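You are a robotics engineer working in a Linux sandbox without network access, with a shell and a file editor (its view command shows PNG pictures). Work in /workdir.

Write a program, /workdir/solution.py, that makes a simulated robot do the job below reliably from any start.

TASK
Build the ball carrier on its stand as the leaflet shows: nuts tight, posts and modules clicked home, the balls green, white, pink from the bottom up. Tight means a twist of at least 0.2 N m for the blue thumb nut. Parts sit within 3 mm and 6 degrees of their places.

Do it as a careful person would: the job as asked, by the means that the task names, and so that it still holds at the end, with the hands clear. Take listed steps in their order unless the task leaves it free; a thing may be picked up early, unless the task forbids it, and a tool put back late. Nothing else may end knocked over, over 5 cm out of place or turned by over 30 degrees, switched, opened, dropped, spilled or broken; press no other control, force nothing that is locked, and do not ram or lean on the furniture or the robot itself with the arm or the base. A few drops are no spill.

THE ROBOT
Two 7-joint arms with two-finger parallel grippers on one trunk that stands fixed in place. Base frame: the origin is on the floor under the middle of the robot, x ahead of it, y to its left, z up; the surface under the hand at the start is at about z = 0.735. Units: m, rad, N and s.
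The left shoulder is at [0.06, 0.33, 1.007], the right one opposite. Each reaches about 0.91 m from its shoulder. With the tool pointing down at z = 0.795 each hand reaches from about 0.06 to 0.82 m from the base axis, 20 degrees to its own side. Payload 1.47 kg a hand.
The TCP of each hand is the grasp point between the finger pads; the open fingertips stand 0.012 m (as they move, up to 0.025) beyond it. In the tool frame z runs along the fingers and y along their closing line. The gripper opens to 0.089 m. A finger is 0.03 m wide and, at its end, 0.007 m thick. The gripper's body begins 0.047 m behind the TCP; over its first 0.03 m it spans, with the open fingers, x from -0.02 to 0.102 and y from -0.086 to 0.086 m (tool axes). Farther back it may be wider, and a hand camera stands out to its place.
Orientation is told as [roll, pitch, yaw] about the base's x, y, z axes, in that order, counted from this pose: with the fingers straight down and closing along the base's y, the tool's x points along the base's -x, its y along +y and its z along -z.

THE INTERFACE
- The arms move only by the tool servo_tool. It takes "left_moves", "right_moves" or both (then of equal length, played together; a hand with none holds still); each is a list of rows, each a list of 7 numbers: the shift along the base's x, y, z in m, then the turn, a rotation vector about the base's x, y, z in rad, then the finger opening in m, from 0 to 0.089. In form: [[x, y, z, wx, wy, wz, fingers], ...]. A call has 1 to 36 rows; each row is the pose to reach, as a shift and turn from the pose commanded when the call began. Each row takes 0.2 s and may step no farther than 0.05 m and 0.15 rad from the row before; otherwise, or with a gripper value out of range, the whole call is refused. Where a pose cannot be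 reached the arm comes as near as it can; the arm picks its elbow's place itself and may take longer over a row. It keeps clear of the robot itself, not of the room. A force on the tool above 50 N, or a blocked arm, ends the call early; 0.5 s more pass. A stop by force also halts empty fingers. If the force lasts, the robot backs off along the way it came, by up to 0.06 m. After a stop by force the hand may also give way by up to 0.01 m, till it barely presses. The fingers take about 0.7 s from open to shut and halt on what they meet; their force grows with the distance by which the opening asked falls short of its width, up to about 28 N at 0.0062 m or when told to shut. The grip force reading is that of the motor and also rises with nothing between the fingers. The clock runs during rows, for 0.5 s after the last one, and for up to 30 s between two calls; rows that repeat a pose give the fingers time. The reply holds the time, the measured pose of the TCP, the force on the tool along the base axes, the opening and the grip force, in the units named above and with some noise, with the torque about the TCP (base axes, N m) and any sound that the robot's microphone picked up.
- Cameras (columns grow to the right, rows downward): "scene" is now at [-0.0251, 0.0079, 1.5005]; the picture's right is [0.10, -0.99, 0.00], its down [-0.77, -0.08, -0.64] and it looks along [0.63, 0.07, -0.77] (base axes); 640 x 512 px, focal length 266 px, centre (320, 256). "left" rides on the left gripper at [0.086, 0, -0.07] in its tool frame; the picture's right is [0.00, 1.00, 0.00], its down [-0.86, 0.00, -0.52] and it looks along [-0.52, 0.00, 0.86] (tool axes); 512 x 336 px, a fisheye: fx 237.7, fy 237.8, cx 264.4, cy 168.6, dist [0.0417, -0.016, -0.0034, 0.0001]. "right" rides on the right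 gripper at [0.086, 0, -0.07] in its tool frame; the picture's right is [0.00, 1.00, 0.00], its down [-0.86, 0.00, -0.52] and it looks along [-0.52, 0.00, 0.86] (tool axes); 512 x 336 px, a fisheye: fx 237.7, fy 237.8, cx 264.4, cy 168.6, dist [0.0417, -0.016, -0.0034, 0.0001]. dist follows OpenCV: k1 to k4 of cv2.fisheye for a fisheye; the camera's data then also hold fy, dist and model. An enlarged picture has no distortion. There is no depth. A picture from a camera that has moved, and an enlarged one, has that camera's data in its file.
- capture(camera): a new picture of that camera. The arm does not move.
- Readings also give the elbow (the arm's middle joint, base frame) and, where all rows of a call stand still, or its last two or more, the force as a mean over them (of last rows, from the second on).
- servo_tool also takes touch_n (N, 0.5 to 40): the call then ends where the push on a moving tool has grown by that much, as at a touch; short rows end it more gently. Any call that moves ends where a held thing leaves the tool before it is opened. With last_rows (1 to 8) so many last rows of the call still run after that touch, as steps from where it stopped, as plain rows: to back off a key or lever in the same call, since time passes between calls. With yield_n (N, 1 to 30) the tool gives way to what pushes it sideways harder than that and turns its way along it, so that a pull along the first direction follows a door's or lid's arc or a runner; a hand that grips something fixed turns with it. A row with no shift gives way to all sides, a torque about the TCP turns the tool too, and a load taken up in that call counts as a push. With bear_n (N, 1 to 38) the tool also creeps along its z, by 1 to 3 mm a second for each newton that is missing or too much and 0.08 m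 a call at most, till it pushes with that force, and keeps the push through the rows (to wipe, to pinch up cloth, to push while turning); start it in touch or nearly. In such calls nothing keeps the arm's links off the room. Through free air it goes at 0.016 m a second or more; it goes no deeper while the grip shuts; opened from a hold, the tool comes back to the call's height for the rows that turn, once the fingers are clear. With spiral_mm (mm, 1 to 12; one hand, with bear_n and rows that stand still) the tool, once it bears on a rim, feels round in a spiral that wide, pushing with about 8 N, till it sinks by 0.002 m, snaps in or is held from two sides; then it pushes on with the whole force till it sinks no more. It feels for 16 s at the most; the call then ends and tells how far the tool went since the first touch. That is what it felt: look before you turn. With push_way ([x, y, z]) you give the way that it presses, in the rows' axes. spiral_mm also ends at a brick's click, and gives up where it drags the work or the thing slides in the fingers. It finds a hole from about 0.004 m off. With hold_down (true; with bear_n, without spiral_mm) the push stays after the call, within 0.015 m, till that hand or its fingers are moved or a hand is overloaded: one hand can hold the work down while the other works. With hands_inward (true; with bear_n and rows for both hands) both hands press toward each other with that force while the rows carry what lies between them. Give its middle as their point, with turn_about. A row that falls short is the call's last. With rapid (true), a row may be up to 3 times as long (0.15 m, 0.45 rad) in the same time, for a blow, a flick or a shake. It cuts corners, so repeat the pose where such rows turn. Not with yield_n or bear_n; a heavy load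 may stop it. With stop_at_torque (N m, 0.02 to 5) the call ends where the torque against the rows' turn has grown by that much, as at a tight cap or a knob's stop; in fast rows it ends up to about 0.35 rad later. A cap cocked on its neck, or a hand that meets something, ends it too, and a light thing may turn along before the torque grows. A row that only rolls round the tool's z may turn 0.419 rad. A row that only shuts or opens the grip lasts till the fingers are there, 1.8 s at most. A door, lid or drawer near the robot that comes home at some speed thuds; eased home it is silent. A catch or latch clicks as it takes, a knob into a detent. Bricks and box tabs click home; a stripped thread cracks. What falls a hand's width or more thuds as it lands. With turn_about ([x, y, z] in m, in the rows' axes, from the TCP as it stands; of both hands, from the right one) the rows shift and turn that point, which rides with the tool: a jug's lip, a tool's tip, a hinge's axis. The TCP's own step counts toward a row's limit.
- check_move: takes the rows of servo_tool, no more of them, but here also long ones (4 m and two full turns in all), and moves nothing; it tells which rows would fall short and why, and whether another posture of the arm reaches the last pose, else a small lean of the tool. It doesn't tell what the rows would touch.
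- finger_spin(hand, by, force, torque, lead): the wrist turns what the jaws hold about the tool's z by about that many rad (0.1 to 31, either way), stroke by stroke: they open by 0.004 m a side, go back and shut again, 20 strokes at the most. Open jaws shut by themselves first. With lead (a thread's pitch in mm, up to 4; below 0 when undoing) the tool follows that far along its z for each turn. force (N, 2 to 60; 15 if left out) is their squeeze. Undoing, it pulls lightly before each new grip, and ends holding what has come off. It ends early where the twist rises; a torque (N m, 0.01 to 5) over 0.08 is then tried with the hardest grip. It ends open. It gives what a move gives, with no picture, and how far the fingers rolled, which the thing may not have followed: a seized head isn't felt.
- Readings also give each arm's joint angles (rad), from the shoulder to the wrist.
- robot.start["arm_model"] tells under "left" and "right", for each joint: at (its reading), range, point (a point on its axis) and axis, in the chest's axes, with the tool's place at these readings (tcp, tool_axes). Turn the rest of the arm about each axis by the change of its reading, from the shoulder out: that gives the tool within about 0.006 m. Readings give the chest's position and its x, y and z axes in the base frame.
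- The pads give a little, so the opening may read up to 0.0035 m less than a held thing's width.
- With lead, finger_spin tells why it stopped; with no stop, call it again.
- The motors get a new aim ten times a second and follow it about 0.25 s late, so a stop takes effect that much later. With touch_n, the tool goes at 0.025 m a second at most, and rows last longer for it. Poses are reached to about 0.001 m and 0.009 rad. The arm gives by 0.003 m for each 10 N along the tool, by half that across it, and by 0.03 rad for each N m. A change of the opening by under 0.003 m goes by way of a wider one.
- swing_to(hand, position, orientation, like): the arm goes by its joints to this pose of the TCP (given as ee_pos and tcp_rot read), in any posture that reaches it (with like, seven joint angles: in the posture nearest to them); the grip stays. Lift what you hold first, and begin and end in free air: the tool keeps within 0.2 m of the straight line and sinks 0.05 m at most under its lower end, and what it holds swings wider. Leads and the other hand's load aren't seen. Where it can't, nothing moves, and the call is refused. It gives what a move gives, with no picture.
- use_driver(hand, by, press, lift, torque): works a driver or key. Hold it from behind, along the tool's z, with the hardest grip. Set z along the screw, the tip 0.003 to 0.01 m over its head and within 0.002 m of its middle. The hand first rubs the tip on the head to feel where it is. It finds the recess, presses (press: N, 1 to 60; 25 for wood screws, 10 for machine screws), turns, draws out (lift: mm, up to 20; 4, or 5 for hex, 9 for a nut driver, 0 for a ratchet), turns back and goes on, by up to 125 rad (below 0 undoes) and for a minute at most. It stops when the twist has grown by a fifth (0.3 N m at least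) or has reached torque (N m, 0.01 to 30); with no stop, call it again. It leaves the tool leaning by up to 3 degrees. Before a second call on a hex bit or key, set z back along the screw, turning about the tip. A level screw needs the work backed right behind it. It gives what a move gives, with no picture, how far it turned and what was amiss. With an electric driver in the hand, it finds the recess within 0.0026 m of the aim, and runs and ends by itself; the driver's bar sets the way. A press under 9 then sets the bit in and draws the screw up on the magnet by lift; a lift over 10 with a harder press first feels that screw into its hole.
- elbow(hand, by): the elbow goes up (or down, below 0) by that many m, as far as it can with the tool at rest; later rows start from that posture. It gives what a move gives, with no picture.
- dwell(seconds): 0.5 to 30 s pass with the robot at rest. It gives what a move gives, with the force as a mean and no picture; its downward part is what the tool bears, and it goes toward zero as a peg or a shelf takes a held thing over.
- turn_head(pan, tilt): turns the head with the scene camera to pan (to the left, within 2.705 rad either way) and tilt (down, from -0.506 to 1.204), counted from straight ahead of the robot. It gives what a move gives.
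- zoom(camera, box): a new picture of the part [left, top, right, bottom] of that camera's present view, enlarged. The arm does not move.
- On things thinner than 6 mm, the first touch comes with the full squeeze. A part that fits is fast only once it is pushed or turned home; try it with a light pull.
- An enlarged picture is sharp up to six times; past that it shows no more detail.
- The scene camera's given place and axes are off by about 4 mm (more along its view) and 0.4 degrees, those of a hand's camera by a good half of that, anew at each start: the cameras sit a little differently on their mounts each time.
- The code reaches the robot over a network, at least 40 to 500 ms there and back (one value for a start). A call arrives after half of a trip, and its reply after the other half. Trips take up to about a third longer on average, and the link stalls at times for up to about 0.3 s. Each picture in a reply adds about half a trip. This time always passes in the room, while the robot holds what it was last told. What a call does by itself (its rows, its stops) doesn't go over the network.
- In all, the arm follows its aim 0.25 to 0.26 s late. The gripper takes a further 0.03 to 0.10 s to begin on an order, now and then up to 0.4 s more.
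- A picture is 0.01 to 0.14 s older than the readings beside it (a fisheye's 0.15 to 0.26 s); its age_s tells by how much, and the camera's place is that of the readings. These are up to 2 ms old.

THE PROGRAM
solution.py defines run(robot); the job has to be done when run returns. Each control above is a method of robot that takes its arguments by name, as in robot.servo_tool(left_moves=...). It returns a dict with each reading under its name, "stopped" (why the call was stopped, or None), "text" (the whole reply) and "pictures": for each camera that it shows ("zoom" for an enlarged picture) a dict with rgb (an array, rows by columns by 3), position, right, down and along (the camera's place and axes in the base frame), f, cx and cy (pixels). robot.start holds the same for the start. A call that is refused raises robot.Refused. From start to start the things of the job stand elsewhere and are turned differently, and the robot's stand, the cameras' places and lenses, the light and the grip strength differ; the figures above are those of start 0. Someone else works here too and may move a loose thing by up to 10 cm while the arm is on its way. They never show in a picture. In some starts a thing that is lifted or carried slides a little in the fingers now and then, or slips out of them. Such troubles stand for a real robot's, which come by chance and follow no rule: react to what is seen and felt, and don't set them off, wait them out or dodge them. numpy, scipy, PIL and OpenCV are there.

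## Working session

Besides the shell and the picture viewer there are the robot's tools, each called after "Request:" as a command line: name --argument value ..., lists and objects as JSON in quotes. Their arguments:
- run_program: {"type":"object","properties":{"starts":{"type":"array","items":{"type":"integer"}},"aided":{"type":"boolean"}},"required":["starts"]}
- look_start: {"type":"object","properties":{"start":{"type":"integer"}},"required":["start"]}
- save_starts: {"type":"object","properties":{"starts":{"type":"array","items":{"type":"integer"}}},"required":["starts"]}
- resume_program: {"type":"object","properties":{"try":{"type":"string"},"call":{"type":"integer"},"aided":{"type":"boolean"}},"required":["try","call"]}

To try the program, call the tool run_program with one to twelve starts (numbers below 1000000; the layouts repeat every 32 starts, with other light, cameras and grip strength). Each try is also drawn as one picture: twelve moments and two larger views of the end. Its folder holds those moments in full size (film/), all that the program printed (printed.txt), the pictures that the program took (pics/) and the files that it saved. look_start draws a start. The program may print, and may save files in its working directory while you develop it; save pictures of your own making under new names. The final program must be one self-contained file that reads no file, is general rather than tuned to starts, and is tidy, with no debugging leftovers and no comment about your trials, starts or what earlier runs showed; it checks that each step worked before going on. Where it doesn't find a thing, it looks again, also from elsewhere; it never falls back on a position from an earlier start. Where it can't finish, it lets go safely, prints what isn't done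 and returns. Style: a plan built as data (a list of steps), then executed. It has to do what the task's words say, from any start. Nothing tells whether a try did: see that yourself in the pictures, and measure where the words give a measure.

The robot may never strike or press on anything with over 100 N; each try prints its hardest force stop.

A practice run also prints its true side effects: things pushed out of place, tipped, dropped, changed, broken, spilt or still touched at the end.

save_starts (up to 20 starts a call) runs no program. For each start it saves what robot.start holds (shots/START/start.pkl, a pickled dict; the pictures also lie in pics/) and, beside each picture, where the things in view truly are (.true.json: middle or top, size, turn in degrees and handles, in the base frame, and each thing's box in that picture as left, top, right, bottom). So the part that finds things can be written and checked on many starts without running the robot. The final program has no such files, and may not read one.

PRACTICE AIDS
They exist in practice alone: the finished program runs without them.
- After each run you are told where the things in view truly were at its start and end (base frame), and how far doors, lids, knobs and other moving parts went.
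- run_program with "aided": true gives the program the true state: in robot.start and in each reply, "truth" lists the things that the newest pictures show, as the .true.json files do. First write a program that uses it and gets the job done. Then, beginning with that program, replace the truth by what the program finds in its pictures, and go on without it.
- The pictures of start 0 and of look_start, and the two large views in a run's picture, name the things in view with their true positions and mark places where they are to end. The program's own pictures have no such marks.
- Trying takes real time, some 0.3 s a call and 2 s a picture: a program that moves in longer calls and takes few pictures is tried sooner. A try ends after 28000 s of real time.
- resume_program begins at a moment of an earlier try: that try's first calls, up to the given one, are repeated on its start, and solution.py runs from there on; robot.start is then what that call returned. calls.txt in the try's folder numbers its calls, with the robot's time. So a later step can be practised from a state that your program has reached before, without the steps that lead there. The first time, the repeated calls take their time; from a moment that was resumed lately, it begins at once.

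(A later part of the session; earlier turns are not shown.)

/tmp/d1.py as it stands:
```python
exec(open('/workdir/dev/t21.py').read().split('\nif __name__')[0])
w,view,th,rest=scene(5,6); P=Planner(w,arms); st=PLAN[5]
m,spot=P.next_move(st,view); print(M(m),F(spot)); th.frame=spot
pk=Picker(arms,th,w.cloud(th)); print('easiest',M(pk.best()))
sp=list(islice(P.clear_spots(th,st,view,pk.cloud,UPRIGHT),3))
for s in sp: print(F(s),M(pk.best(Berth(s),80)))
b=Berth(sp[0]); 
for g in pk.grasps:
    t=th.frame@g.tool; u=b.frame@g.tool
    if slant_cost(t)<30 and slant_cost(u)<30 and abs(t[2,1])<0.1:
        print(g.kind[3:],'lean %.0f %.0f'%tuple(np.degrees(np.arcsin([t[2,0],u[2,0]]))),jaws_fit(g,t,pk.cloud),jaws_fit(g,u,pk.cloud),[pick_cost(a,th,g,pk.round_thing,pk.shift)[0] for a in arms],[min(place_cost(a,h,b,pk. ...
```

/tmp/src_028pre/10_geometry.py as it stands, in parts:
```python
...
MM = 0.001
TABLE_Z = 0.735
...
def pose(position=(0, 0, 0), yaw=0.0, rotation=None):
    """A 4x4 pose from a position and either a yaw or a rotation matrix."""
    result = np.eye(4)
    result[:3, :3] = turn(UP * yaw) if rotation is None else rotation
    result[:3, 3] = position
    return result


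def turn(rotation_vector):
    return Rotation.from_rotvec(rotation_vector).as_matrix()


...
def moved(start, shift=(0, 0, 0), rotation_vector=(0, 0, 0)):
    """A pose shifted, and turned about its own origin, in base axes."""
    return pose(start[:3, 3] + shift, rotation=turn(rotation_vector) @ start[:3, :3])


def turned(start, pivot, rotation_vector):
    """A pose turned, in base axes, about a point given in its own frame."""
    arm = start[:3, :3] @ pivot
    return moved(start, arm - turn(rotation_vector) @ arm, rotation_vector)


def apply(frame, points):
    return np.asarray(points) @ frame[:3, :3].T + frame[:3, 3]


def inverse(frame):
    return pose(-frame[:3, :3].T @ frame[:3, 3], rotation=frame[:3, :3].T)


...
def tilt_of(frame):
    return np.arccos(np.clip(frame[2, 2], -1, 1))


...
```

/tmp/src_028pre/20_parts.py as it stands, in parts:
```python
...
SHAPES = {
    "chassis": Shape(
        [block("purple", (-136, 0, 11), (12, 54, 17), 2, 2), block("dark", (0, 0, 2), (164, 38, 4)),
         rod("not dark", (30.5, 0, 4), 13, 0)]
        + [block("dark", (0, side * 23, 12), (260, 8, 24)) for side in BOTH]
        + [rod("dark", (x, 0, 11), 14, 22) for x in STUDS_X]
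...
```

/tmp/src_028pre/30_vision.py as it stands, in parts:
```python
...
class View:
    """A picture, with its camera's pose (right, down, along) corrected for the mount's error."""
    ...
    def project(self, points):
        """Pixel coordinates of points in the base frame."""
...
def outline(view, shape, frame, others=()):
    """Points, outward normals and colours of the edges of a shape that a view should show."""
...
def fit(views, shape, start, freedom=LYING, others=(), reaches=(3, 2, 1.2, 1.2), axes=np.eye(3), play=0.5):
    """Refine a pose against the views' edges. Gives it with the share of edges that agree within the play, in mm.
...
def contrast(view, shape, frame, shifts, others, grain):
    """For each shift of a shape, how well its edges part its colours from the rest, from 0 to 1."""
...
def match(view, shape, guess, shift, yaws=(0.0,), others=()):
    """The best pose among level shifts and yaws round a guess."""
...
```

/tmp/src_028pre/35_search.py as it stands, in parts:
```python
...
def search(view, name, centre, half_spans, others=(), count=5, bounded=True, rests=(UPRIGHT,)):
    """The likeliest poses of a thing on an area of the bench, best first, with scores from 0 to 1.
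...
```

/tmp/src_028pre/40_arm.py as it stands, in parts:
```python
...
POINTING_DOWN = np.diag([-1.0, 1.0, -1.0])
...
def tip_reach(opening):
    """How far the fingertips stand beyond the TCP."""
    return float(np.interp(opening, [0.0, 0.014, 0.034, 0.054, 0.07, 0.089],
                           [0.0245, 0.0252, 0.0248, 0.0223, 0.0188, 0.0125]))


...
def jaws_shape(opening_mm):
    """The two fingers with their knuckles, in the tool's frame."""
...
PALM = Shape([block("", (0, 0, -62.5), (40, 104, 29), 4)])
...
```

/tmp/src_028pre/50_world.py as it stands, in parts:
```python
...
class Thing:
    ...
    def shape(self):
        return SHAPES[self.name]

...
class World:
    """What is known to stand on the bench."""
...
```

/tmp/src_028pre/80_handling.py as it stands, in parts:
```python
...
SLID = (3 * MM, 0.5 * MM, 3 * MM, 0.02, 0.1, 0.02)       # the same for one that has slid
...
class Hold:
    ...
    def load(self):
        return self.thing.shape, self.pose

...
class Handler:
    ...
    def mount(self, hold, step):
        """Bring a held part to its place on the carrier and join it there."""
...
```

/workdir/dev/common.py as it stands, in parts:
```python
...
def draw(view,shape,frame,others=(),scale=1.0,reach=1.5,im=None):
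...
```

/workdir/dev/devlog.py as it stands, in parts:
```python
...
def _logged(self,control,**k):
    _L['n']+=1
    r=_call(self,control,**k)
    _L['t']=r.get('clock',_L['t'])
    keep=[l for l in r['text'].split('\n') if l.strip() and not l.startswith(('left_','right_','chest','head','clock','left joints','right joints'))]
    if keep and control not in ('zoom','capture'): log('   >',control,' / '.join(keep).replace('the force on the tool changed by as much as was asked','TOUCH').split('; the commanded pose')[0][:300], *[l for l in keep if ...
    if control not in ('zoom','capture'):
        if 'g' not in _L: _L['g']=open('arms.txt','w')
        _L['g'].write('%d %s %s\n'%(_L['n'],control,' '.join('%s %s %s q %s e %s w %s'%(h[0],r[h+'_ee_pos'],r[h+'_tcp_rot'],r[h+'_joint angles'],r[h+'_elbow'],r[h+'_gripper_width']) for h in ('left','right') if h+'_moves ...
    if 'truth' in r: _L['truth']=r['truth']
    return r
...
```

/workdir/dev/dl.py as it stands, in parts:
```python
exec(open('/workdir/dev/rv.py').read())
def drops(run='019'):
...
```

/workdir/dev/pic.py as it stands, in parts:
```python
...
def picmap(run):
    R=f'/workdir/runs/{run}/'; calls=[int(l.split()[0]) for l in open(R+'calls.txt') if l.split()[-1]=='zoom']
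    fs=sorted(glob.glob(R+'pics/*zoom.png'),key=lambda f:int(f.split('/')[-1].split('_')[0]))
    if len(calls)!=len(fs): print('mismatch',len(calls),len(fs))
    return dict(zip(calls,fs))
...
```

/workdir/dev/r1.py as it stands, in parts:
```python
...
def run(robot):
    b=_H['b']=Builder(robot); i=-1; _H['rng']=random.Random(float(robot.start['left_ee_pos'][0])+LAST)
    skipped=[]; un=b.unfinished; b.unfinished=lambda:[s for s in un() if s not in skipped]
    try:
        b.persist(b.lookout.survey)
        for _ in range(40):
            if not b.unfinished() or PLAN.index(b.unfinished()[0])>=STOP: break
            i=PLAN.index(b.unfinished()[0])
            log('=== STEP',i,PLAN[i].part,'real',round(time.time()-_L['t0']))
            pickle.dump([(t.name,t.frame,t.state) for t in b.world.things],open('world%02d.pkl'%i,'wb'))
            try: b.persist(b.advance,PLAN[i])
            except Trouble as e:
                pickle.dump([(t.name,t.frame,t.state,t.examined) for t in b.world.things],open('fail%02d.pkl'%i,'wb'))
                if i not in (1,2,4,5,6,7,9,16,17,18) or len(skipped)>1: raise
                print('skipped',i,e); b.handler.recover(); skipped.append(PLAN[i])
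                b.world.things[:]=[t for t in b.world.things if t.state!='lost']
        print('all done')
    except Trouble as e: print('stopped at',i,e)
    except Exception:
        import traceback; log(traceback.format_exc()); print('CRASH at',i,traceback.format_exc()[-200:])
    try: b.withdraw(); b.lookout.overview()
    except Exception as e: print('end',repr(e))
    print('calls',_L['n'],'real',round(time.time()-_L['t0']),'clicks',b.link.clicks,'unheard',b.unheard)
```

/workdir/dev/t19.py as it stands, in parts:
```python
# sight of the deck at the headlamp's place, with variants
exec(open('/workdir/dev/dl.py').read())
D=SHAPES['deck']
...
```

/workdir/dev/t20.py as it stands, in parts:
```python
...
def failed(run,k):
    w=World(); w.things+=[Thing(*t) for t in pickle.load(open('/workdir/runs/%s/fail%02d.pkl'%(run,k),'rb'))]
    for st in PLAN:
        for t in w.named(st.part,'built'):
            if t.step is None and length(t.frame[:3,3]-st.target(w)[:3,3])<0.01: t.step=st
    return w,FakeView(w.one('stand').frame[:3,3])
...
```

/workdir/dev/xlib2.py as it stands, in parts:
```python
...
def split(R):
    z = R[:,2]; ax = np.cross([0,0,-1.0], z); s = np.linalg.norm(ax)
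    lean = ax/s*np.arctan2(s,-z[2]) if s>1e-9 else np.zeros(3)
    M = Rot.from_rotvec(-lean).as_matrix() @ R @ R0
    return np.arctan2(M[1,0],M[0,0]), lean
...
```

```bash
cd /workdir && cat dev/dl.py; cat > dev/rv.py <<'E'
# reviews of held parts, rebuilt from a run's pictures and log
exec(open('/workdir/dev/dl.py').read())
import json,re
sys.path.insert(0,'/workdir/dev'); from pic import picmap
def parse_frame(s):
    m=re.match(r'\[(\S+) (\S+) (\S+) y(\S+?)(?: t(\S+),(\S+))?\]',s); x,y,z,yaw=map(float,m.groups()[:4]); t=[float(v or 0) for v in m.groups()[4:]]
    return moved(pose([x*MM,y*MM,z*MM+TABLE_Z],np.radians(yaw)),rotation_vector=np.radians([*t,0]))
class Run:
    def __init__(s,run):
        s.run=run; s.R='/workdir/runs/%s/'%run; s.pics=picmap(run); s.log=open(s.R+'log.txt').read().replace('np.float64','').splitlines(); s.mount={}; s.bench={}
        for l in s.log:
            if m:=re.match(r'(\d+) \S+ calibrated (\w+) \d+ \S+ \((.*?)\) \((.*?)\)',l):
                s.mount[m[2]]=pose(np.array(m[3].split(),float)*MM,rotation=turn(np.radians(np.array(m[4].split(),float))))
                ks=[k for k in s.pics if k<=int(m[1])][-4:]; s.bench[m[2]]=np.median([View(s.picture(k)).bench for k in ks],0)
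        s.arms={}
        for l in open(s.R+'arms.txt'):
            if m:=re.match(r'(\d+) \w+ ([lr]) (\[.*?\]) (\[.*?\]) q .* w (\S+)',l): s.arms[int(m[1])]=({'l':'left','r':'right'}[m[2]],pose(eval(m[3]),rotation=Rotation.from_euler('xyz',eval(m[4])).as_matrix()@POINTING_DOWN),float(m[5]))
    def picture(s,k):
        d=json.load(open(s.pics[k][:-3]+'json')); d['rgb']=cv2.imread(s.pics[k])[...,::-1]
        for a,b in (('f','focal_length_px'),): d.setdefault(a,d.get(b))
        return d
    def arm(s,k): return s.arms[max(c for c in s.arms if c<=k)]
    def view(s,k):
        side,tool,w=s.arm(k); v=View(s.picture(k),s.mount[side],s.bench[side]); v.jaws=[(jaws_shape(round(w/MM)),tool),(PALM,tool)]; return v
    def world(s,k):
        i=[int(l.split()[4]) for l in s.log if '=== STEP' in l and int(l.split()[0])<=k][-1]
        w=World(); w.things+=[Thing(*t) for t in pickle.load(open(s.R+'world%02d.pkl'%i,'rb'))]; return w
    def reviews(s,name,first=True):
        cur=None
        for l in s.log:
            if m:=re.match(r'\d+ \S+ MOVE (.*?) (left|right)',l): cur=m[1]
            if ' review ' in l and cur==name:
                k=int(l.split()[0]); yield k,parse_frame(re.search(r'\[.*?\]',l)[0]),l
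                if first: cur=None
def overlay(v,shape,frames,others=()):
    im=(255*(np.asarray(v.picture['rgb'])[...,::-1]/255.)**0.8).astype(np.uint8).copy()
    for f,c in zip(frames,((0,0,255),(0,255,0),(255,0,0))):
        for p in v.project(outline(v,shape,f,others)[0]): cv2.circle(im,tuple(map(int,p)),1,c,-1)
    return im
E
cat runs/029_start82/pics/526_zoom.json | head -c 700
```

```text
exec(open('/workdir/dev/rv.py').read())
def drops(run='019'):
    for f in sorted(glob.glob('/workdir/runs/%s_*/drops.pkl'%run)):
        for i,r in enumerate(pickle.load(open(f,'rb'))):
            name=r['name']; key={'green ball':'green','white ball':'white','pink ball':'pink','headlamp':'lamp'}.get(name,name)
            c=sorted([t for t in r['truth'] if key in t['name']],key=lambda t:length(np.array(t['centre'])[:2]-r['at'][:2]))
            r['true']=c[0] if c else None; r['id']='%s.%d'%(f.split('start')[1][:2],i); yield r
def mkview(s):
    v=View(s['picture'],s['mount'],s['bench'])
    if s['tool'] is not None: v.jaws=[(jaws_shape(89),s['tool']),(PALM,s['tool'])]
    return v
import time
def log(*a): pass
{"position": [0.6628, 0.0971, 0.9096], "right": [-0.3583, -0.9336, -0.0049], "down": [-0.5889, 0.2219, 0.7771], "along": [-0.7245, 0.2813, -0.6293], "f": 487.2, "cx": 227.1, "cy": 405.4, "age_s": 0.228}
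```

```bash
cd /workdir && cat dev/common.py; for f in dev/d1.py dev/revstat.py dev/t12.py /tmp/v.py /tmp/d4.py dev/bench_ex.py; do echo "## $f"; head -14 $f | cut -c1-260; done
```

```text
import glob, pickle, sys, inspect
for f in sorted(glob.glob('/workdir/src/*.py')): exec(compile(open(f).read(),f,'exec'))
exec(open('/workdir/dev/models.py').read())
sys.path.insert(0,'/workdir/dev')
from orth import pack
np.set_printoptions(precision=2,suppress=True,linewidth=200)
def draw(view,shape,frame,others=(),scale=1.0,reach=1.5,im=None):
    if im is None: im=(255*(view.picture['rgb'][:,:,::-1]/255.)**0.75).astype(np.uint8)
    im=cv2.resize(im,None,fx=scale,fy=scale,interpolation=cv2.INTER_AREA if scale<1 else cv2.INTER_CUBIC)
    P,N,C=outline(view,shape,frame,others)
    if len(P):
        o,w=edge_offsets(view,P,N,C,reach*MM)
        for (u,v),oo,ww in zip((view.project(P)*scale-0.5),o,w):
            cv2.circle(im,(int(u*8),int(v*8)),8,(0,255,0) if ww>0.5 and abs(oo)<max(0.5*MM,view.pixel_size(P[0])) else (0,0,255),-1,cv2.LINE_AA,3)
    return im
def fitdims(views,builder,frame,names,freedom=LYING,reaches=(3,2,1.2,1,1),pitch=2.5,**init):
    d={k:v.default for k,v in inspect.signature(builder).parameters.items()}; d.update(init); d0=dict(d)
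    frames=frame if isinstance(frame,list) else [frame]; groups=views if isinstance(frame,list) else [views]
    for reach in reaches:
        sh=Shape(builder(**d),pitch); alts=[Shape(builder(**{**d,k:d[k]+1e-5}),pitch) for k in names]
        R=[];O=[];W=[]
        for gi,(vs,fr) in enumerate(zip(groups,frames)):
          for v in vs:
            P,N,C=outline(v,sh,fr)
            if not len(P): continue
            o,w=edge_offsets(v,P,N,C,reach*MM)
            cores=apply(fr,sh.edges[0]); rr=sh.edges[4]
            idx=np.array([np.argmin(length(cores+rr[:,None]*n-p)) for p,n in zip(P,N)])
            cols=[(dot((a.edges[0]-sh.edges[0])[idx]@fr[:3,:3].T,N)+(a.edges[4]-rr)[idx])/1e-8 if len(a.edges[0])==len(rr) else np.zeros(len(P)) for a in alts]
            Jp=np.zeros((len(P),6*len(frames))); Jp[:,6*gi:6*gi+6]=np.hstack([N,np.cross(P-fr[:3,3],N)])
            R.append(np.hstack([Jp,np.array(cols).T.reshape(len(P),-1)]));O.append(o);W.append(w)
        R,O,W=map(np.concatenate,(R,O,W))
        st=robust_step(R,O,W,max(reach/2,0.5)*MM,[*freedom]*len(frames)+[3*MM]*len(names),np.r_[np.zeros(6*len(frames)),[(d[k]-d0[k])*MM for k in names]])
        frames=[moved(fr,st[6*i:6*i+3],st[6*i+3:6*i+6]) for i,fr in enumerate(frames)]
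        for k,s in zip(names,st[6*len(frames):]): d[k]+=s/MM
    res=O-R@st; ok=(W>0.5)&(abs(res)<0.5*MM)
    print(builder.__name__,{k:round(float(d[k]),2) for k in names},'inl %.2f rms %.3f'%(ok.mean(),res[ok].std()/MM),[(f[:3,3]*1000,round(np.degrees(yaw_of(f)),1)) for f in frames])
    return Shape(builder(**d),pitch),(frames if isinstance(frame,list) else frames[0])
def show_mount(m): return m[:3,3]*1000, np.degrees(turn_between(np.eye(4),m))
## dev/d1.py
exec(open('/workdir/dev/rv.py').read())
def drops(run='019'):
    for f in sorted(glob.glob('/workdir/runs/%s_*/drops.pkl'%run)):
        for i,r in enumerate(pickle.load(open(f,'rb'))):
            name=r['name']; key={'green ball':'green','white ball':'white','pink ball':'pink','headlamp':'lamp'}.get(name,name)
            c=sorted([t for t in r['truth'] if key in t['name']],key=lambda t:length(np.array(t['centre'])[:2]-r['at'][:2]))
            r['true']=c[0] if c else None; r['id']='%s.%d'%(f.split('start')[1][:2],i); yield r
def mkview(s):
    v=View(s['picture'],s['mount'],s['bench'])
    if s['tool'] is not None: v.jaws=[(jaws_shape(89),s['tool']),(PALM,s['tool'])]
    return v
if __name__=='__main__':
  for r in sorted(drops(),key=lambda r:(r['name'][-4:],r['h'],r['v'])):
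    t=r['true']
## dev/revstat.py
import sys,re,glob,numpy as np,collections
exec(open('/workdir/dev/rv.py').read())
D=collections.defaultdict(list)
for R in sorted(glob.glob(f'/workdir/runs/{sys.argv[1]}_start*')):
    tools={}
    for l in open(R+'/arms.txt'):
        m=re.match(r'(\d+) \w+ ([lr]) (\[.*?\]) (\[.*?\]) q.* w (\S+)',l)
        if m: tools[int(m.group(1))]=pose(eval(m.group(3)),rotation=Rotation.from_euler('xyz',eval(m.group(4))).as_matrix()@POINTING_DOWN)
    first=False
    for l in open(R+'/log.txt'):
        w=l.split()
        if w[2]=='MOVE': name,side,lean=re.search(r'MOVE (.*) (left|right) (\S+)',l).groups(); first=True
        if w[2]=='review' and first:
            first=False; n=int(w[0]); T=tools[max(k for k in tools if k<n)]
## dev/t12.py
exec(open('/workdir/dev/rv.py').read())
rs=records('013_start11'); seen=set(); ims=[]
for r in rs:
    if r['name'] in seen or r['name'] not in sys.argv[1].split(','): continue
    seen.add(r['name']); ims.append(draw(r['view'],SHAPES[r['name']],r['frames'][1],scale=0.95))
sheet(ims,3)
## /tmp/v.py
exec(open('/workdir/dev/rv.py').read())
ims=[]
for run,n in (('018_start5',284),('018_start4',242),('018_start6',245),('018_start18',189)):
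    R=records(run,('review','sight'))
    r=[x for x in R if x['n']==n][0]; q=[x for x in R if x['n']==n-1][0]
    ims.append(draw(r['view'],SHAPES['deck'],r['frames'][1],[(SHAPES['headlamp'],q['frames'][2])],0.75,2))
    ims.append(draw(q['view'],SHAPES['headlamp'],q['frames'][1],[],0.75,2))
sheet(ims,4)
## /tmp/d4.py
exec(open('/workdir/dev/bench_ex.py').read().split('\nif __name__')[0])
def overlay(v,shape,frame,others,size=400,field=None):
    p,n,c=outline(v,shape,frame,others); im=fieldim(v,field) if field else rawim(v); 
    cen=v.project(apply(frame,shape.middle)); h=1.3*shape.radius/v.pixel_size(apply(frame,shape.middle)); s=size/(2*h)
    im=cv2.warpAffine(im,np.float32([[s,0,size/2-s*(cen[0]-0.5)],[0,s,size/2-s*(cen[1]-0.5)]]),(size,size),flags=cv2.INTER_CUBIC)
    if len(p):
        off,cl=edge_offsets(v,p,n,c,1.2*MM)
        for q,o,k in zip(v.project(p),off,cl):
            cv2.circle(im,tuple(map(int,(q-cen)*s+size/2)),1,(0,255,0) if k>0.5 and abs(o)<0.5*MM else (0,0,255) if k<=0.5 else (0,255,255),-1)
    return im
if __name__=='__main__':
  ims=[]
  for a in sys.argv[1:]:
    run,k=a.split(':'); R,th,w,views=rerun(run,int(k)); print(R['share'],[round(v.pixel_size(th.middle)/MM,2) for v in views])
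## dev/bench_ex.py
# bench_ex.py TAG part nparts [filter] : rerun the recogniser on all saved examinations -> /tmp/ex_TAG_part.pkl
exec(open('/workdir/dev/ex.py').read())
class Bench:
    def __init__(s,w): s.c=w.one('stand').frame[:3,3]
    def over_bench(s,p): return p[...,0]>s.c[0]-0.262
class FakeMover:
    arms=[]
def rerun(run,k):
    name,point,w,views=exam(run,k)
    c=[t for t in w.named(name) if t.state=='lost'] or sorted(w.named(name),key=lambda t:length(t.middle-point))
    th=c[0]; L=Lookout(None,w,FakeMover()); L.view=Bench(w); it=iter(views); L.peek=lambda *a,**k: next(it,None)
    R={}
    global log,keep
    def log(*a): R['share'],R['raw']=a[4],a[5]
```

```bash
cd /workdir && cat > dev/rv.py <<'E'
exec(open('/workdir/dev/common.py').read())
import json,re
def sheet(ims,cols,path='/tmp/m.png'):
    H=max(i.shape[0] for i in ims); W=max(i.shape[1] for i in ims); M=np.zeros((-(-len(ims)//cols)*H,cols*W,3),np.uint8)
    for k,i in enumerate(ims): M[k//cols*H:k//cols*H+i.shape[0],k%cols*W:k%cols*W+i.shape[1]]=i
    cv2.imwrite(path,M)
E
python - <<'E'
s=open('/workdir/dev/rr.py').read()
s=s.replace("        for a,b in (('f','focal_length_px'),): d.setdefault(a,d.get(b))\n","").split('def overlay')[0]
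open('/workdir/dev/rr.py','w').write(s)
E
cp -r dev /tmp/dev_028
cat > /tmp/a2.py <<'E'
exec(open('/workdir/dev/rr.py').read())
r=Run('029_start82'); k,f,l=next(r.reviews('post')); sh=SHAPES['post']; side,tool,w=r.arm(k); views=[r.view(k-1),r.view(k),r.view(k+1)]
pads=apply(inverse(f)@tool,[0,0,tip_reach(w)-0.012]); res=[]
for a in range(-70,71,5):
    g=turned(f,pads,tool[:3,1]*np.radians(a)); sl=-np.arange(-5,30,2)[:,None]*MM*g[:3,2]
    shifts=np.vstack([sl+tool[:3,0]*x*MM for x in (-6,-3,0,3,6)])
    sc=sum(contrast(v,sh,g,shifts,(),2*MM) for v in views[:1]); g=moved(g,shifts[sc.argmax()])
    h,s=fit(views[:1],sh,g,SLID,(),(4,3,2,1.2,1.2),tool[:3,:3]); res.append((s,h)); print(a,'%.2f'%sc.max(),shifts[sc.argmax()]/MM,'%.2f'%s,len(outline(views[0],sh,h)[0]),'%.0f'%np.degrees(tilt_of(h)))
sheet([draw(views[0],sh,f),draw(views[0],sh,max(res,key=lambda x:x[0])[1])],2)
E
python /tmp/a2.py
```

```text
-70 0.30 [ -0.06 -33.18 -10.9 ] 0.20 69 68
-65 0.31 [ -0.06 -32.21 -13.24] 0.13 76 67
-60 0.37 [ -0.06 -31.05 -15.49] 0.15 55 60
-55 0.44 [ -0.05 -28.05 -16.48] 0.24 34 53
-50 0.38 [ -0.04 -25.09 -17.07] 0.26 29 50
-45 0.40 [ -0.04 -20.54 -20.47] 0.16 25 44
-40 0.45 [ -0.04 -24.59 -23.22] 0.44 87 40
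-35 0.29 [0.01 8.79 5.12] 0.20 105 33
-30 0.56 [ -0.03 -16.5  -23.88] 0.52 42 27
-25 0.49 [ -0.02 -15.26 -26.78] 0.08 21 30
-20 0.36 [ -0.    -1.31 -18.69] 0.16 103 18
-15 0.35 [ -0.    -0.08 -21.17] 0.34 139 13
-10 0.41 [ -0.     0.82 -27.52] 0.34 144 8
-5 0.43 [ -0.     0.38 -28.37] 0.31 130 6
0 0.43 [  0.01   5.86 -27.97] 0.37 150 1
5 0.38 [ -0.    -3.95 -23.95] 0.31 137 6
10 0.28 [ -0.    -1.96 -23.69] 0.32 125 8
15 0.26 [  0.     0.   -23.26] 0.29 110 12
20 0.22 [  0.     2.6  -24.54] 0.37 93 22
25 0.23 [ 0.01  8.86 -5.32] 0.25 88 36
30 0.25 [ 0.01  7.41 -1.57] 0.24 78 45
35 0.24 [ 0.01  4.67 -1.94] 0.26 77 52
40 0.22 [-0.    0.25 -4.35] 0.27 74 51
45 0.21 [-0.   -2.38 -4.57] 0.24 73 50
50 0.23 [  0.03  26.56 -16.36] 0.38 63 55
55 0.28 [  0.03  29.64 -15.64] 0.36 62 61
60 0.30 [  0.03  31.   -13.51] 0.39 62 67
65 0.32 [  0.03  32.17 -11.27] 0.32 59 62
70 0.35 [ 0.03 33.14 -8.93] 0.35 64 74
```

View /tmp/m.png

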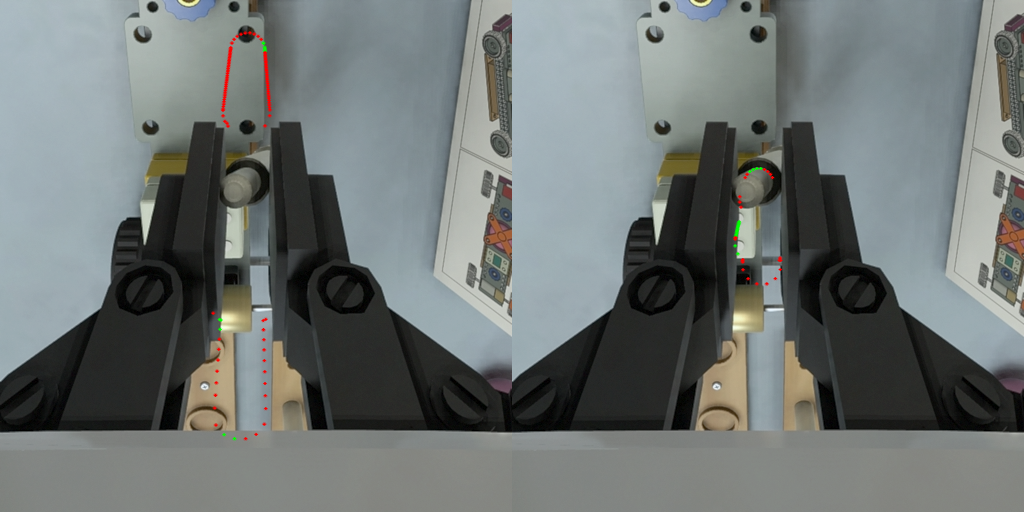

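```bash
cd /workdir && awk '$1>=504 && $1<=1110' runs/029_start77/log.txt | grep -E "MOVE|DRAG|DROP|TROUBLE|found|closed|review|inspect|seated|STEP" | sed 's/np.float64//g; s/ elbow.*//; s/; the commanded.*//' | cut -c1-165
```

```text
504 t1645 closed 11.90 12.00 (28.00) (-0.13 1.05 0.46)
504 t1645 DROP post 10 [643.4 -15.8 43.2 y-128.4 t0.8,1.5]
505 t1650 TROUBLE test drop 
522 t1690 found post [654.7 25.1 10.4 y-175.6 t-127.1,-9.7] True
522 t1690 DRAG post left 0.00 [654.7 25.1 10.4 y-175.6 t-127.1,-9.7] [482.2 11.9 37.3 y-150.0 t155.9,90.0] (-15.63 -18.21 0.00)
542 t1776 found post [634.4 4.4 9.8 y3.5 t5.5,-89.8] True
542 t1776 MOVE post right 0 4.50 [634.4 4.4 9.8 y3.5 t5.5,-89.8] to [433.7 12.7 7.8 y-90.0 t90.0,-0.0] (0, 0, 0, -90, -9, 6)
544 t1802 inspect post 0.91 [634.5 4.4 9.6 y-176.5 t-127.8,-7.9] [634.4 4.4 9.8 y3.5 t5.5,-89.8]
547 t1808 closed 11.80 12.00 (28.30) (0.46 -0.49 0.68)
548 t1811 TROUBLE the post has left the hand 
572 t1886 found post [632.8 4.3 10.1 y3.1 t4.9,-89.8] True
572 t1886 MOVE post right 0 4.50 [632.8 4.3 10.1 y3.1 t4.9,-89.8] to [433.7 12.7 7.8 y-90.0 t90.0,-0.0] (0, 0, 0, -90, -9, 6)
577 t1919 inspect post 0.86 [632.9 3.9 9.9 y-176.9 t127.9,6.9] [632.8 4.3 10.1 y3.1 t4.9,-89.8]
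580 t1926 closed 11.60 12.00 (28.00) (-0.16 0.35 0.13)
584 t1934 review [434.4 11.7 36.2 y-177.3 t70.4,-67.3] kept 0.84 [433.5 12.6 36.1 y105.5 t16.1,-119.3] slid 0.87 [433.5 12.2 32.6 y-95.3 t88.6,-4.3] 11.60
601 t1976 found post [435.4 13.5 10.4 y-90.1 t-0.3,-127.8] True
601 t1976 DRAG post left 0.00 [435.4 13.5 10.4 y-90.1 t-0.3,-127.8] [435.1 -80.8 39.8 y-150.0 t155.9,90.0] (-0.03 -12.00 0.00)
619 t2042 found post [431.1 2.0 10.1 y-90.0 t0.0,127.3] True
619 t2042 DRAG post left 0.00 [431.1 2.0 10.1 y-90.0 t0.0,127.3] [430.8 -92.2 40.1 y180.0 t180.0,-0.0] (-0.00 -12.00 0.00)
641 t2112 found post [440.9 -8.8 9.5 y89.9 t89.9,-0.2] True
641 t2112 MOVE post right 10 1.77 [633.2 -161.3 15.0 y90.0] to None (0, 0, 0, 10, (0.0), (20.0))
643 t2135 inspect post 0.94 [632.2 -163.4 15.1 y90.0 t-0.4,-0.1] [633.2 -161.3 15.0 y90.0]
646 t2143 closed 12.00 12.00 (28.10) (-0.51 -0.11 0.17)
649 t2153 review [599.1 157.3 79.8 y-88.7 t-0.1,-0.1] kept 0.77 [598.6 157.7 79.8 y-88.8 t0.0,-0.1] slid 0.76 [598.1 157.2 77.3 y-88.7 t-0.6,0.5] 12.00
653 t2163 seated [598.2 154.7 57.1 y-88.8 t0.1,-0.3] [597.7 154.7 56.0 y-88.8]
655 t2167 === STEP 12 post real 1984
659 t2172 MOVE post right 0 4.00 [440.9 -8.8 9.5 y89.9 t89.9,-0.2] to [433.7 -172.8 7.8 y90.0 t-90.0,0.0] (0, 0, 0, 90, 0, 6)
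662 t2185 inspect post 0.93 [440.7 -9.8 9.3 y-90.0 t-0.1,-128.4] [440.9 -8.8 9.5 y89.9 t89.9,-0.2]
665 t2191 closed 11.60 12.00 (27.90) (-0.38 -0.94 -0.26)
670 t2201 review [434.0 -173.1 36.6 y-179.7 t-69.2,-69.3] kept 0.69 [432.8 -173.8 36.6 y-169.9 t-64.3,-76.5] slid 0.76 [432.9 -175.3 35.4 y-112.3 t-22.9,-115.6] 11.6
687 t2242 found post [434.2 -172.9 9.4 y-89.7 t-90.0,-0.5] True
687 t2242 MOVE post right 0 4.00 [434.2 -172.9 9.4 y-89.7 t-90.0,-0.5] to [433.7 -172.8 7.8 y90.0 t-90.0,0.0] (0, 0, 0, 90, 0, 6)
689 t2266 inspect post 0.90 [434.2 -174.0 8.9 y90.2 t0.4,-129.4] [434.2 -172.9 9.4 y-89.7 t-90.0,-0.5]
689 t2266 TROUBLE the post lies otherwise than was planned for 
695 t2275 MOVE post left 2 7.01 [434.2 -174.0 8.9 y90.2 t0.4,-129.4] to [433.7 -172.8 7.8 y90.0 t-90.0,0.0] (0, 0, 0, -90, 0, 3)
698 t2287 inspect post 0.90 [435.6 -171.7 8.8 y90.3 t0.6,-129.9] [434.2 -174.0 8.9 y90.2 t0.4,-129.4]
698 t2287 TROUBLE the post lies otherwise than was planned for 
704 t2296 MOVE post right -2 9.52 [435.6 -171.7 8.8 y90.3 t0.6,-129.9] to [433.7 -172.8 7.8 y90.0 t-90.0,0.0] (1, 0, 0, 90, 0, 3)
707 t2307 inspect post 0.88 [434.2 -175.1 8.8 y90.2 t0.6,-129.4] [435.6 -171.7 8.8 y90.3 t0.6,-129.9]
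710 t2314 closed 11.70 12.00 (28.00) (-0.24 -1.16 -0.26)
714 t2317 review [432.8 -173.7 38.8 y-113.0 t-23.7,-114.9] kept 0.33 [433.5 -174.4 38.8 y-111.2 t-22.0,-116.0] slid 0.67 [431.6 -174.5 44.7 y-90.9 t-1.8,-144.0] 11.7
717 t2324 TROUBLE the post has left the hand 
746 t2412 found post [432.3 -178.5 11.0 y-90.4 t-89.7,0.7] True
746 t2412 MOVE post right 0 4.00 [432.3 -178.5 11.0 y-90.4 t-89.7,0.7] to [433.7 -172.8 7.8 y90.0 t-90.0,0.0] (0, 0, 0, -90, 0, 6)
748 t2432 inspect post 0.96 [431.4 -178.6 10.5 y89.6 t1.0,128.2] [432.3 -178.5 11.0 y-90.4 t-89.7,0.7]
751 t2439 closed 11.60 12.00 (27.80) (0.13 -1.18 -0.18)
752 t2441 TROUBLE the post has left the hand 
765 t2472 found post [426.3 -176.6 10.2 y89.6 t-0.9,-127.4] True
765 t2472 MOVE post right 0 4.00 [426.3 -176.6 10.2 y89.6 t-0.9,-127.4] to [433.7 -172.8 7.8 y90.0 t-90.0,0.0] (0, 0, 0, -90, 0, 6)
770 t2507 inspect post 0.96 [425.0 -177.7 9.7 y89.6 t0.9,128.2] [426.3 -176.6 10.2 y89.6 t-0.9,-127.4]
773 t2514 closed 12.10 12.00 (27.80) (-0.37 1.06 0.88)
777 t2517 review [433.4 -172.1 38.5 y169.3 t-74.1,-61.1] kept 0.88 [432.4 -172.3 38.5 y-166.2 t-62.6,-79.1] slid 0.89 [432.3 -172.0 36.6 y103.9 t-88.7,-10.5] 12.10
794 t2564 found post [437.9 -173.0 9.4 y-90.4 t-89.9,0.6] True
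794 t2564 DRAG post left 0.00 [437.9 -173.0 9.4 y-90.4 t-89.9,0.6] [438.7 -78.8 39.6 y-150.0 t155.9,90.0] (-0.07 -12.00 0.00)
822 t2678 found post [439.1 -183.5 10.7 y89.9 t0.3,127.4] True
822 t2678 DRAG post left 0.00 [439.1 -183.5 10.7 y89.9 t0.3,127.4] [439.1 -89.3 40.6 y-150.0 t155.9,90.0] (0.03 12.00 0.00)
849 t2782 found post [438.3 -171.6 10.2 y89.9 t0.2,127.4] True
849 t2782 MOVE post right 10 1.45 [633.1 -207.3 15.0 y90.0] to None (0, 0, 0, 10, (0.0), (20.0))
852 t2806 inspect post 0.95 [632.3 -209.3 14.0 y90.0 t-0.2,-0.0] [633.1 -207.3 15.0 y90.0]
855 t2814 closed 12.00 12.00 (27.80) (0.31 -0.50 0.23)
859 t2824 review [543.7 204.4 80.2 y-88.6 t-0.1,0.1] kept 0.76 [542.7 204.3 80.1 y-88.5 t-0.1,0.0] slid 0.75 [542.3 203.9 76.6 y-88.6 t-0.3,0.2] 12.00
863 t2834 seated [545.0 205.2 55.9 y-88.5 t-0.1,0.0] [544.7 205.5 56.0 y-88.7]
865 t2838 === STEP 13 post real 2536
869 t2843 MOVE post right 0 4.00 [438.3 -171.6 10.2 y89.9 t0.2,127.4] to [433.7 -172.8 7.8 y90.0 t-90.0,0.0] (0, 0, 0, 90, 0, 6)
872 t2855 inspect post 0.89 [438.1 -172.3 9.7 y89.9 t-0.2,-129.6] [438.3 -171.6 10.2 y89.9 t0.2,127.4]
872 t2855 TROUBLE the post lies otherwise than was planned for 
878 t2864 MOVE post left 2 7.02 [438.1 -172.3 9.7 y89.9 t-0.2,-129.6] to [433.7 -172.8 7.8 y90.0 t-90.0,0.0] (0, 0, 0, -90, 0, 3)
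881 t2876 inspect post 0.95 [439.4 -170.6 9.6 y89.9 t-0.1,-128.4] [438.1 -172.3 9.7 y89.9 t-0.2,-129.6]
884 t2882 closed 12.00 12.00 (27.60) (-0.03 -0.24 1.68)
888 t2886 review [433.8 -173.4 37.9 y-142.2 t-47.2,-96.0] kept 0.91 [434.2 -173.6 37.9 y-155.4 t-55.9,-87.0] slid 0.95 [434.2 -173.3 35.4 y94.1 t-88.3,-3.1] 11.70
910 t2938 found post [433.7 -175.4 11.8 y-90.1 t-89.8,0.2] True
910 t2938 MOVE post left 0 4.00 [433.7 -175.4 11.8 y-90.1 t-89.8,0.2] to [433.7 -172.8 7.8 y90.0 t-90.0,0.0] (0, 0, 0, -90, 0, 6)
915 t2972 inspect post 0.95 [434.7 -173.8 11.4 y90.0 t0.1,128.7] [433.7 -175.4 11.8 y-90.1 t-89.8,0.2]
918 t2978 closed 11.50 12.00 (27.70) (1.18 0.64 -0.05)
922 t2982 review [433.3 -172.0 38.6 y-115.3 t-25.6,-113.5] kept 0.91 [434.2 -172.6 38.5 y-103.3 t-14.3,-120.7] slid 0.93 [434.2 -172.0 35.1 y95.3 t-88.8,-4.0] 11.50
938 t3021 found post [432.7 -173.0 9.4 y-90.1 t-89.8,0.1] True
938 t3021 DRAG post left 0.00 [432.7 -173.0 9.4 y-90.1 t-89.8,0.1] [433.2 -78.8 39.8 y-150.0 t155.9,90.0] (-0.02 -12.00 0.00)
957 t3090 found post [426.6 -183.9 9.9 y-89.9 t-89.9,-0.2] True
957 t3090 DRAG post left 0.00 [426.6 -183.9 9.9 y-89.9 t-89.9,-0.2] [426.1 -89.7 40.1 y180.0 t180.0,-0.0] (0.02 -12.00 0.00)
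978 t3170 found post [425.1 -194.1 9.6 y89.9 t0.1,127.4] True
978 t3170 MOVE post left -40 20.54 [425.1 -194.1 9.6 y89.9 t0.1,127.4] to None (0, 0, 0, 50, -9, 6)
981 t3199 inspect post 0.90 [425.5 -193.9 8.4 y90.0 t-0.0,-127.7] [425.1 -194.1 9.6 y89.9 t0.1,127.4]
981 t3199 TROUBLE the post lies otherwise than was planned for 
987 t3210 MOVE post right -40 23.65 [425.5 -193.9 8.4 y90.0 t-0.0,-127.7] to None (0, 0, 0, 50, -12, 3)
990 t3220 inspect post 0.94 [424.3 -199.3 8.1 y89.9 t-0.2,-127.5] [425.5 -193.9 8.4 y90.0 t-0.0,-127.7]
993 t3227 closed 11.70 12.00 (28.60) (0.92 -0.19 -0.80)
995 t3236 TROUBLE stopped in row 11 (right hand): the held thing left the tool
1019 t3318 found post [425.0 -195.7 10.9 y-89.9 t-89.7,-0.2] True
1019 t3318 MOVE post right -40 20.42 [425.0 -195.7 10.9 y-89.9 t-89.7,-0.2] to None (0, 0, 0, 50, -9, 6)
1021 t3339 inspect post 0.88 [424.2 -192.8 10.0 y90.1 t-0.3,128.5] [425.0 -195.7 10.9 y-89.9 t-89.7,-0.2]
1021 t3339 TROUBLE the post lies otherwise than was planned for 
1027 t3349 MOVE post right 41 24.63 [424.2 -192.8 10.0 y90.1 t-0.3,128.5] to None (0, 0, 0, -50, 12, 3)
1030 t3360 inspect post 0.91 [424.3 -195.4 9.6 y90.1 t0.3,-128.4] [424.2 -192.8 10.0 y90.1 t-0.3,128.5]
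1033 t3366 closed 11.40 12.00 (28.00) (-0.44 -0.59 -0.56)
1035 t3376 TROUBLE stopped in row 11 (right hand): the held thing left the tool
1049 t3412 found post [430.9 -149.0 10.2 y-98.0 t-88.9,12.5] True
1049 t3412 MOVE post left -40 20.43 [430.9 -149.0 10.2 y-98.0 t-88.9,12.5] to None (0, 0, 0, 50, -9, 6)
1051 t3432 inspect post 0.89 [431.1 -147.2 8.9 y82.0 t17.8,126.9] [430.9 -149.0 10.2 y-98.0 t-88.9,12.5]
1051 t3432 TROUBLE the post lies otherwise than was planned for 
1057 t3443 MOVE post right -41 23.78 [431.1 -147.2 8.9 y82.0 t17.8,126.9] to None (0, 0, 0, 50, -12, 3)
1060 t3452 inspect post 0.86 [429.4 -152.4 8.4 y82.0 t17.8,126.6] [431.1 -147.2 8.9 y82.0 t17.8,126.9]
1063 t3459 closed 11.90 12.00 (27.30) (0.81 0.75 0.65)
1067 t3470 review [545.4 153.2 78.7 y-88.7 t-0.0,-0.1] kept 0.57 [544.3 154.5 77.4 y-88.9 t0.3,0.2] slid 0.74 [543.5 154.3 80.9 y-88.7 t0.2,0.5] 11.90
1072 t3482 seated [548.0 154.1 52.4 y-88.9 t0.1,-0.5] [546.6 154.0 56.0 y-88.7]
1074 t3486 === STEP 14 teal frame real 3029
1078 t3492 MOVE teal frame left 0 0.53 [376.9 334.0 -0.0 y36.7] to None (0, 0, 0, 0, (0.0), (5.0))
1081 t3501 inspect teal frame 0.59 [377.1 333.3 0.0 y36.8] [376.9 334.0 -0.0 y36.7]
1084 t3508 closed 64.80 64.40 (28.20) (-0.79 0.86 -0.03)
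1087 t3520 review [572.8 180.3 244.6 y-88.9 t0.1,0.1] kept 0.58 [573.0 180.6 244.7 y-88.9 t-0.1,0.1] slid 0.62 [572.8 180.6 245.3 y-89.4 t-1.1,0.5] 64.80
1091 t3532 seated [573.0 181.4 171.1 y-88.9 t-0.1,0.1] [572.9 181.1 126.0 y-88.7]
1094 t3536 === STEP 15 purple frame real 3065
1098 t3544 MOVE purple frame left 0 0.13 [373.8 571.8 -0.0 y0.0] to None (0, 0, 0, 0, (0.0), (5.0))
1101 t3551 inspect purple frame 0.77 [373.1 571.5 0.0 y0.0] [373.8 571.8 -0.0 y0.0]
1104 t3557 closed 64.80 64.40 (28.00) (-0.74 0.41 1.07)
1107 t3573 review [571.4 181.6 243.2 y-88.8 t0.0,-0.1] kept 0.64 [571.5 182.4 243.3 y-88.6 t-0.2,-0.1] slid 0.72 [571.4 182.4 244.0 y-88.8 t-1.7,0.1] 64.80
```

```bash
cd /workdir && f(){ awk -v a=$2 -v b=$3 '$1>=a && $1<=b' runs/029_start$1/log.txt | grep -E "$4" | sed 's/np.float64//g; s/ elbow.*//; s/; the commanded.*//' | cut -c1-175; }; echo 68; f 68 185 290 "MOVE|DRAG|DROP|TROUBLE|found|closed|STEP|dragged"; echo 67; f 67 40 130 "MOVE|DRAG|DROP|TROUBLE|found|STEP|dragged"; echo 77;  f 77 200 330 "MOVE|DRAG|DROP|TROUBLE|found|closed|STEP|dragged"; echo 71; f 71 38 60 "MOVE|TROUBLE|inspect|found|TOUCH"; f 71 283 296 "MOVE|TROUBLE|inspect|found"; echo 81; f 81 335 352 "MOVE|TROUBLE|inspect|found|closed"; echo 77; f 77 345 362 "MOVE|TROUBLE|inspect|found|closed"
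```

```text
68
185 t523 closed 25.80 26.00 (28.10) (0.07 0.24 1.04)
185 t523 DROP nut 29 [606.8 90.2 81.6 y-86.4]
186 t531 TROUBLE test drop 
200 t558 found nut [449.8 141.3 12.6 y-104.0 t-31.3,-125.7] True
200 t558 DRAG nut left 0.00 [449.8 141.3 12.6 y-104.0 t-31.3,-125.7] [447.5 132.3 49.3 y-150.0 t155.9,90.0] (48.23 -35.69 0.00)
206 t585 dragged (48.23 -35.69 0.00) (31.15 -23.43 -6.45) (0.10 0.00 0.20)
219 t608 found nut [463.5 138.2 13.0 y75.3 t80.8,-21.2] True
219 t608 DRAG nut left 0.00 [463.5 138.2 13.0 y75.3 t80.8,-21.2] [461.4 130.1 51.2 y-150.0 t155.9,90.0] (38.22 -29.03 0.00)
224 t632 dragged (38.22 -29.03 0.00) (23.70 -18.48 -4.19) (-0.30 -1.00 0.20)
240 t665 found nut [476.3 132.6 13.9 y-106.5 t39.7,133.8] True
240 t665 DRAG nut left 0.00 [476.3 132.6 13.9 y-106.5 t39.7,133.8] [473.8 124.1 49.6 y-150.0 t155.9,90.0] (18.64 -15.12 0.00)
246 t688 dragged (18.64 -15.12 0.00) (18.01 -15.76 -0.76) (-0.20 -1.00 2.80)
262 t721 found nut [480.0 131.9 12.4 y66.1 t79.2,-35.0] True
262 t721 MOVE nut left -27 24.02 [480.0 131.9 12.4 y66.1 t79.2,-35.0] to [502.7 -69.5 -0.0 y0.0] (0, 0, 0, 60, 0, 3)
267 t734 closed 25.90 26.00 (28.10) (0.57 0.27 0.54)
287 t776 found nut [500.7 -73.6 0.0 y89.5] False
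287 t776 MOVE nut left 0 0.05 [500.7 -73.6 0.0 y89.5] to None (0, 0, 0, 0, (0.0), (4.4))
67
40 t85 MOVE wheelset left 0 0.00 [519.8 194.5 0.3 y33.1] to [303.2 -48.8 0.3 y90.0] (0, 90, 0, 0, (0.0), (5.5))
57 t119 DRAG deck left 0.00 [426.4 -98.7 -0.0 y-92.0] [426.4 -99.0 34.5 y180.0 t180.0,-0.0] (-11.99 0.43 0.00)
62 t136 dragged (-11.99 0.43 0.00) (-10.48 -0.11 -0.07) (1.50 -0.90 5.60)
84 t206 found deck [416.4 -99.7 0.0 y-92.2] False
84 t206 MOVE battery right 0 0.00 [581.3 -77.2 -0.0 y32.0] to [323.2 191.2 -0.0 y90.0] (0, 0, 0, 0, (0.0), (10.0))
100 t266 MOVE teal frame left 0 0.48 [597.1 94.2 0.0 y-2.1] to [323.2 531.2 -0.0 y0.0] (0, 0, 0, 0, (0.0), (5.0))
118 t302 MOVE chassis right 0 0.00 [425.0 206.8 -0.0 y-95.0] to None (0, 0, 0, 0, (0.0), (10.0))
77
200 t496 closed 25.40 26.00 (27.60) (0.05 -1.04 -0.66)
201 t501 TROUBLE stopped in row 19 (left hand): the held thing left the tool
218 t542 found nut [523.1 113.9 13.4 y-110.4 t-62.6,-168.8] True
218 t542 DRAG nut right 0.88 [523.1 113.9 13.4 y-110.4 t-62.6,-168.8] [514.3 116.2 40.9 y150.0 t154.6,-89.2] (-45.00 16.69 0.00)
224 t580 dragged (-45.00 16.69 0.00) (-45.26 15.51 -0.28) (1.60 -2.00 6.20)
240 t621 found nut [477.0 127.7 16.6 y28.7 t-157.9,-86.5] True
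240 t621 MOVE nut left 0 7.00 [477.0 127.7 16.6 y28.7 t-157.9,-86.5] to [453.7 -130.1 13.4 y0.0 t180.0,0.0] (0, 0, 0, 180, 0, 3)
245 t647 closed 26.10 26.00 (28.50) (-1.08 0.94 0.35)
268 t704 found nut [452.0 -127.3 13.4 y46.0 t125.0,129.5] True
268 t704 MOVE nut left 50 23.56 [452.0 -127.3 13.4 y46.0 t125.0,129.5] to [427.0 -30.1 13.0 y0.0 t0.0,90.0] (0, 0, 0, -130, 12, 3)
274 t731 closed 25.00 26.00 (27.60) (0.28 -0.08 0.19)
275 t734 DROP nut 11 [434.5 -53.0 53.1 y-140.1 t112.1,61.4]
276 t737 TROUBLE test drop 
290 t772 found nut [408.2 -76.6 0.0 y-113.9] False
290 t772 MOVE nut left 0 0.00 [408.2 -76.6 0.0 y-113.9] to None (0, 0, 0, 0, (0.0), (4.4))
298 t802 closed 25.40 26.00 (26.80) (-0.33 -0.59 0.84)
316 t993 === STEP 5 nut real 866
320 t998 MOVE nut left 0 0.05 [356.7 -123.1 -0.0 y0.0] to None (0, 0, 0, 0, (0.0), (4.4))
326 t1015 closed 25.10 26.00 (27.50) (0.78 0.31 0.04)
71
40 t85 MOVE battery left 0 0.00 [577.8 -70.3 -0.0 y66.2] to [302.0 -29.7 0.0 y0.0] (0, 0, 0, 0, (0.0), (10.0))
43 t94 inspect battery 0.93 [579.4 -71.0 0.0 y63.4] [577.8 -70.3 -0.0 y66.2]
45 t98    > servo_tool stopped in row 7 (left hand): TOUCH
45 t98 TROUBLE a finger met something on its way to the battery 
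51 t105 MOVE battery left 0 0.00 [506.0 -55.9 -0.0 y71.3] to [302.0 -29.7 0.0 y0.0] (0, 0, 0, 0, (0.0), (10.0))
54 t114 inspect battery 0.94 [506.7 -56.8 0.0 y68.7] [506.0 -55.9 -0.0 y71.3]
287 t920 MOVE battery left 0 0.64 [302.0 -29.7 0.0 y0.0] to None (0, 0, 0, 0, (0.0), (10.0))
290 t927 inspect battery 0.94 [301.5 -30.6 0.0 y0.0] [302.0 -29.7 0.0 y0.0]
290 t927 TROUBLE the battery lies otherwise than was planned for 
296 t934 MOVE battery left 0 3.64 [301.5 -30.6 0.0 y0.0] to None (0, 0, 0, 0, 0, 9)
81
335 t1094 MOVE motor left 0 0.03 [402.8 -238.1 -0.0 y167.8] to None (0, 270, 0, 0, (0.0), (10.0))
338 t1104 inspect motor 0.79 [402.4 -238.8 -0.0 y168.5] [402.8 -238.1 -0.0 y167.8]
341 t1110 closed 4.60 24.00 (0.00) (-0.31 0.03 0.00)
341 t1110 TROUBLE the jaws did not close on the motor 
347 t1119 MOVE motor right 0 0.22 [383.5 -286.9 -0.0 y162.1] to None (0, 270, 0, 0, (0.0), (10.0))
350 t1130 inspect motor 0.85 [384.1 -285.8 -0.0 y162.5] [383.5 -286.9 -0.0 y162.1]
77
347 t1231 MOVE headlamp right 0 0.40 [671.0 -273.2 -0.0 y159.3] to [477.8 -70.1 -0.0 y0.0] (1, 90, 0, 0, (0.0), (10.0))
350 t1246 inspect headlamp 0.88 [672.2 -275.0 -0.0 y-19.1] [671.0 -273.2 -0.0 y159.3]
350 t1246 TROUBLE the headlamp lies otherwise than was planned for 
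356 t1255 MOVE headlamp right -10 0.78 [672.2 -275.0 -0.0 y-19.1] to [477.8 -70.1 -0.0 y0.0] (0, 180, 0, -10, (-2.43), (12.0))
359 t1270 inspect headlamp 0.91 [671.4 -274.7 -0.0 y-19.0] [672.2 -275.0 -0.0 y-19.1]
362 t1277 closed 30.00 29.70 (27.50) (-0.28 0.20 -0.21)
```

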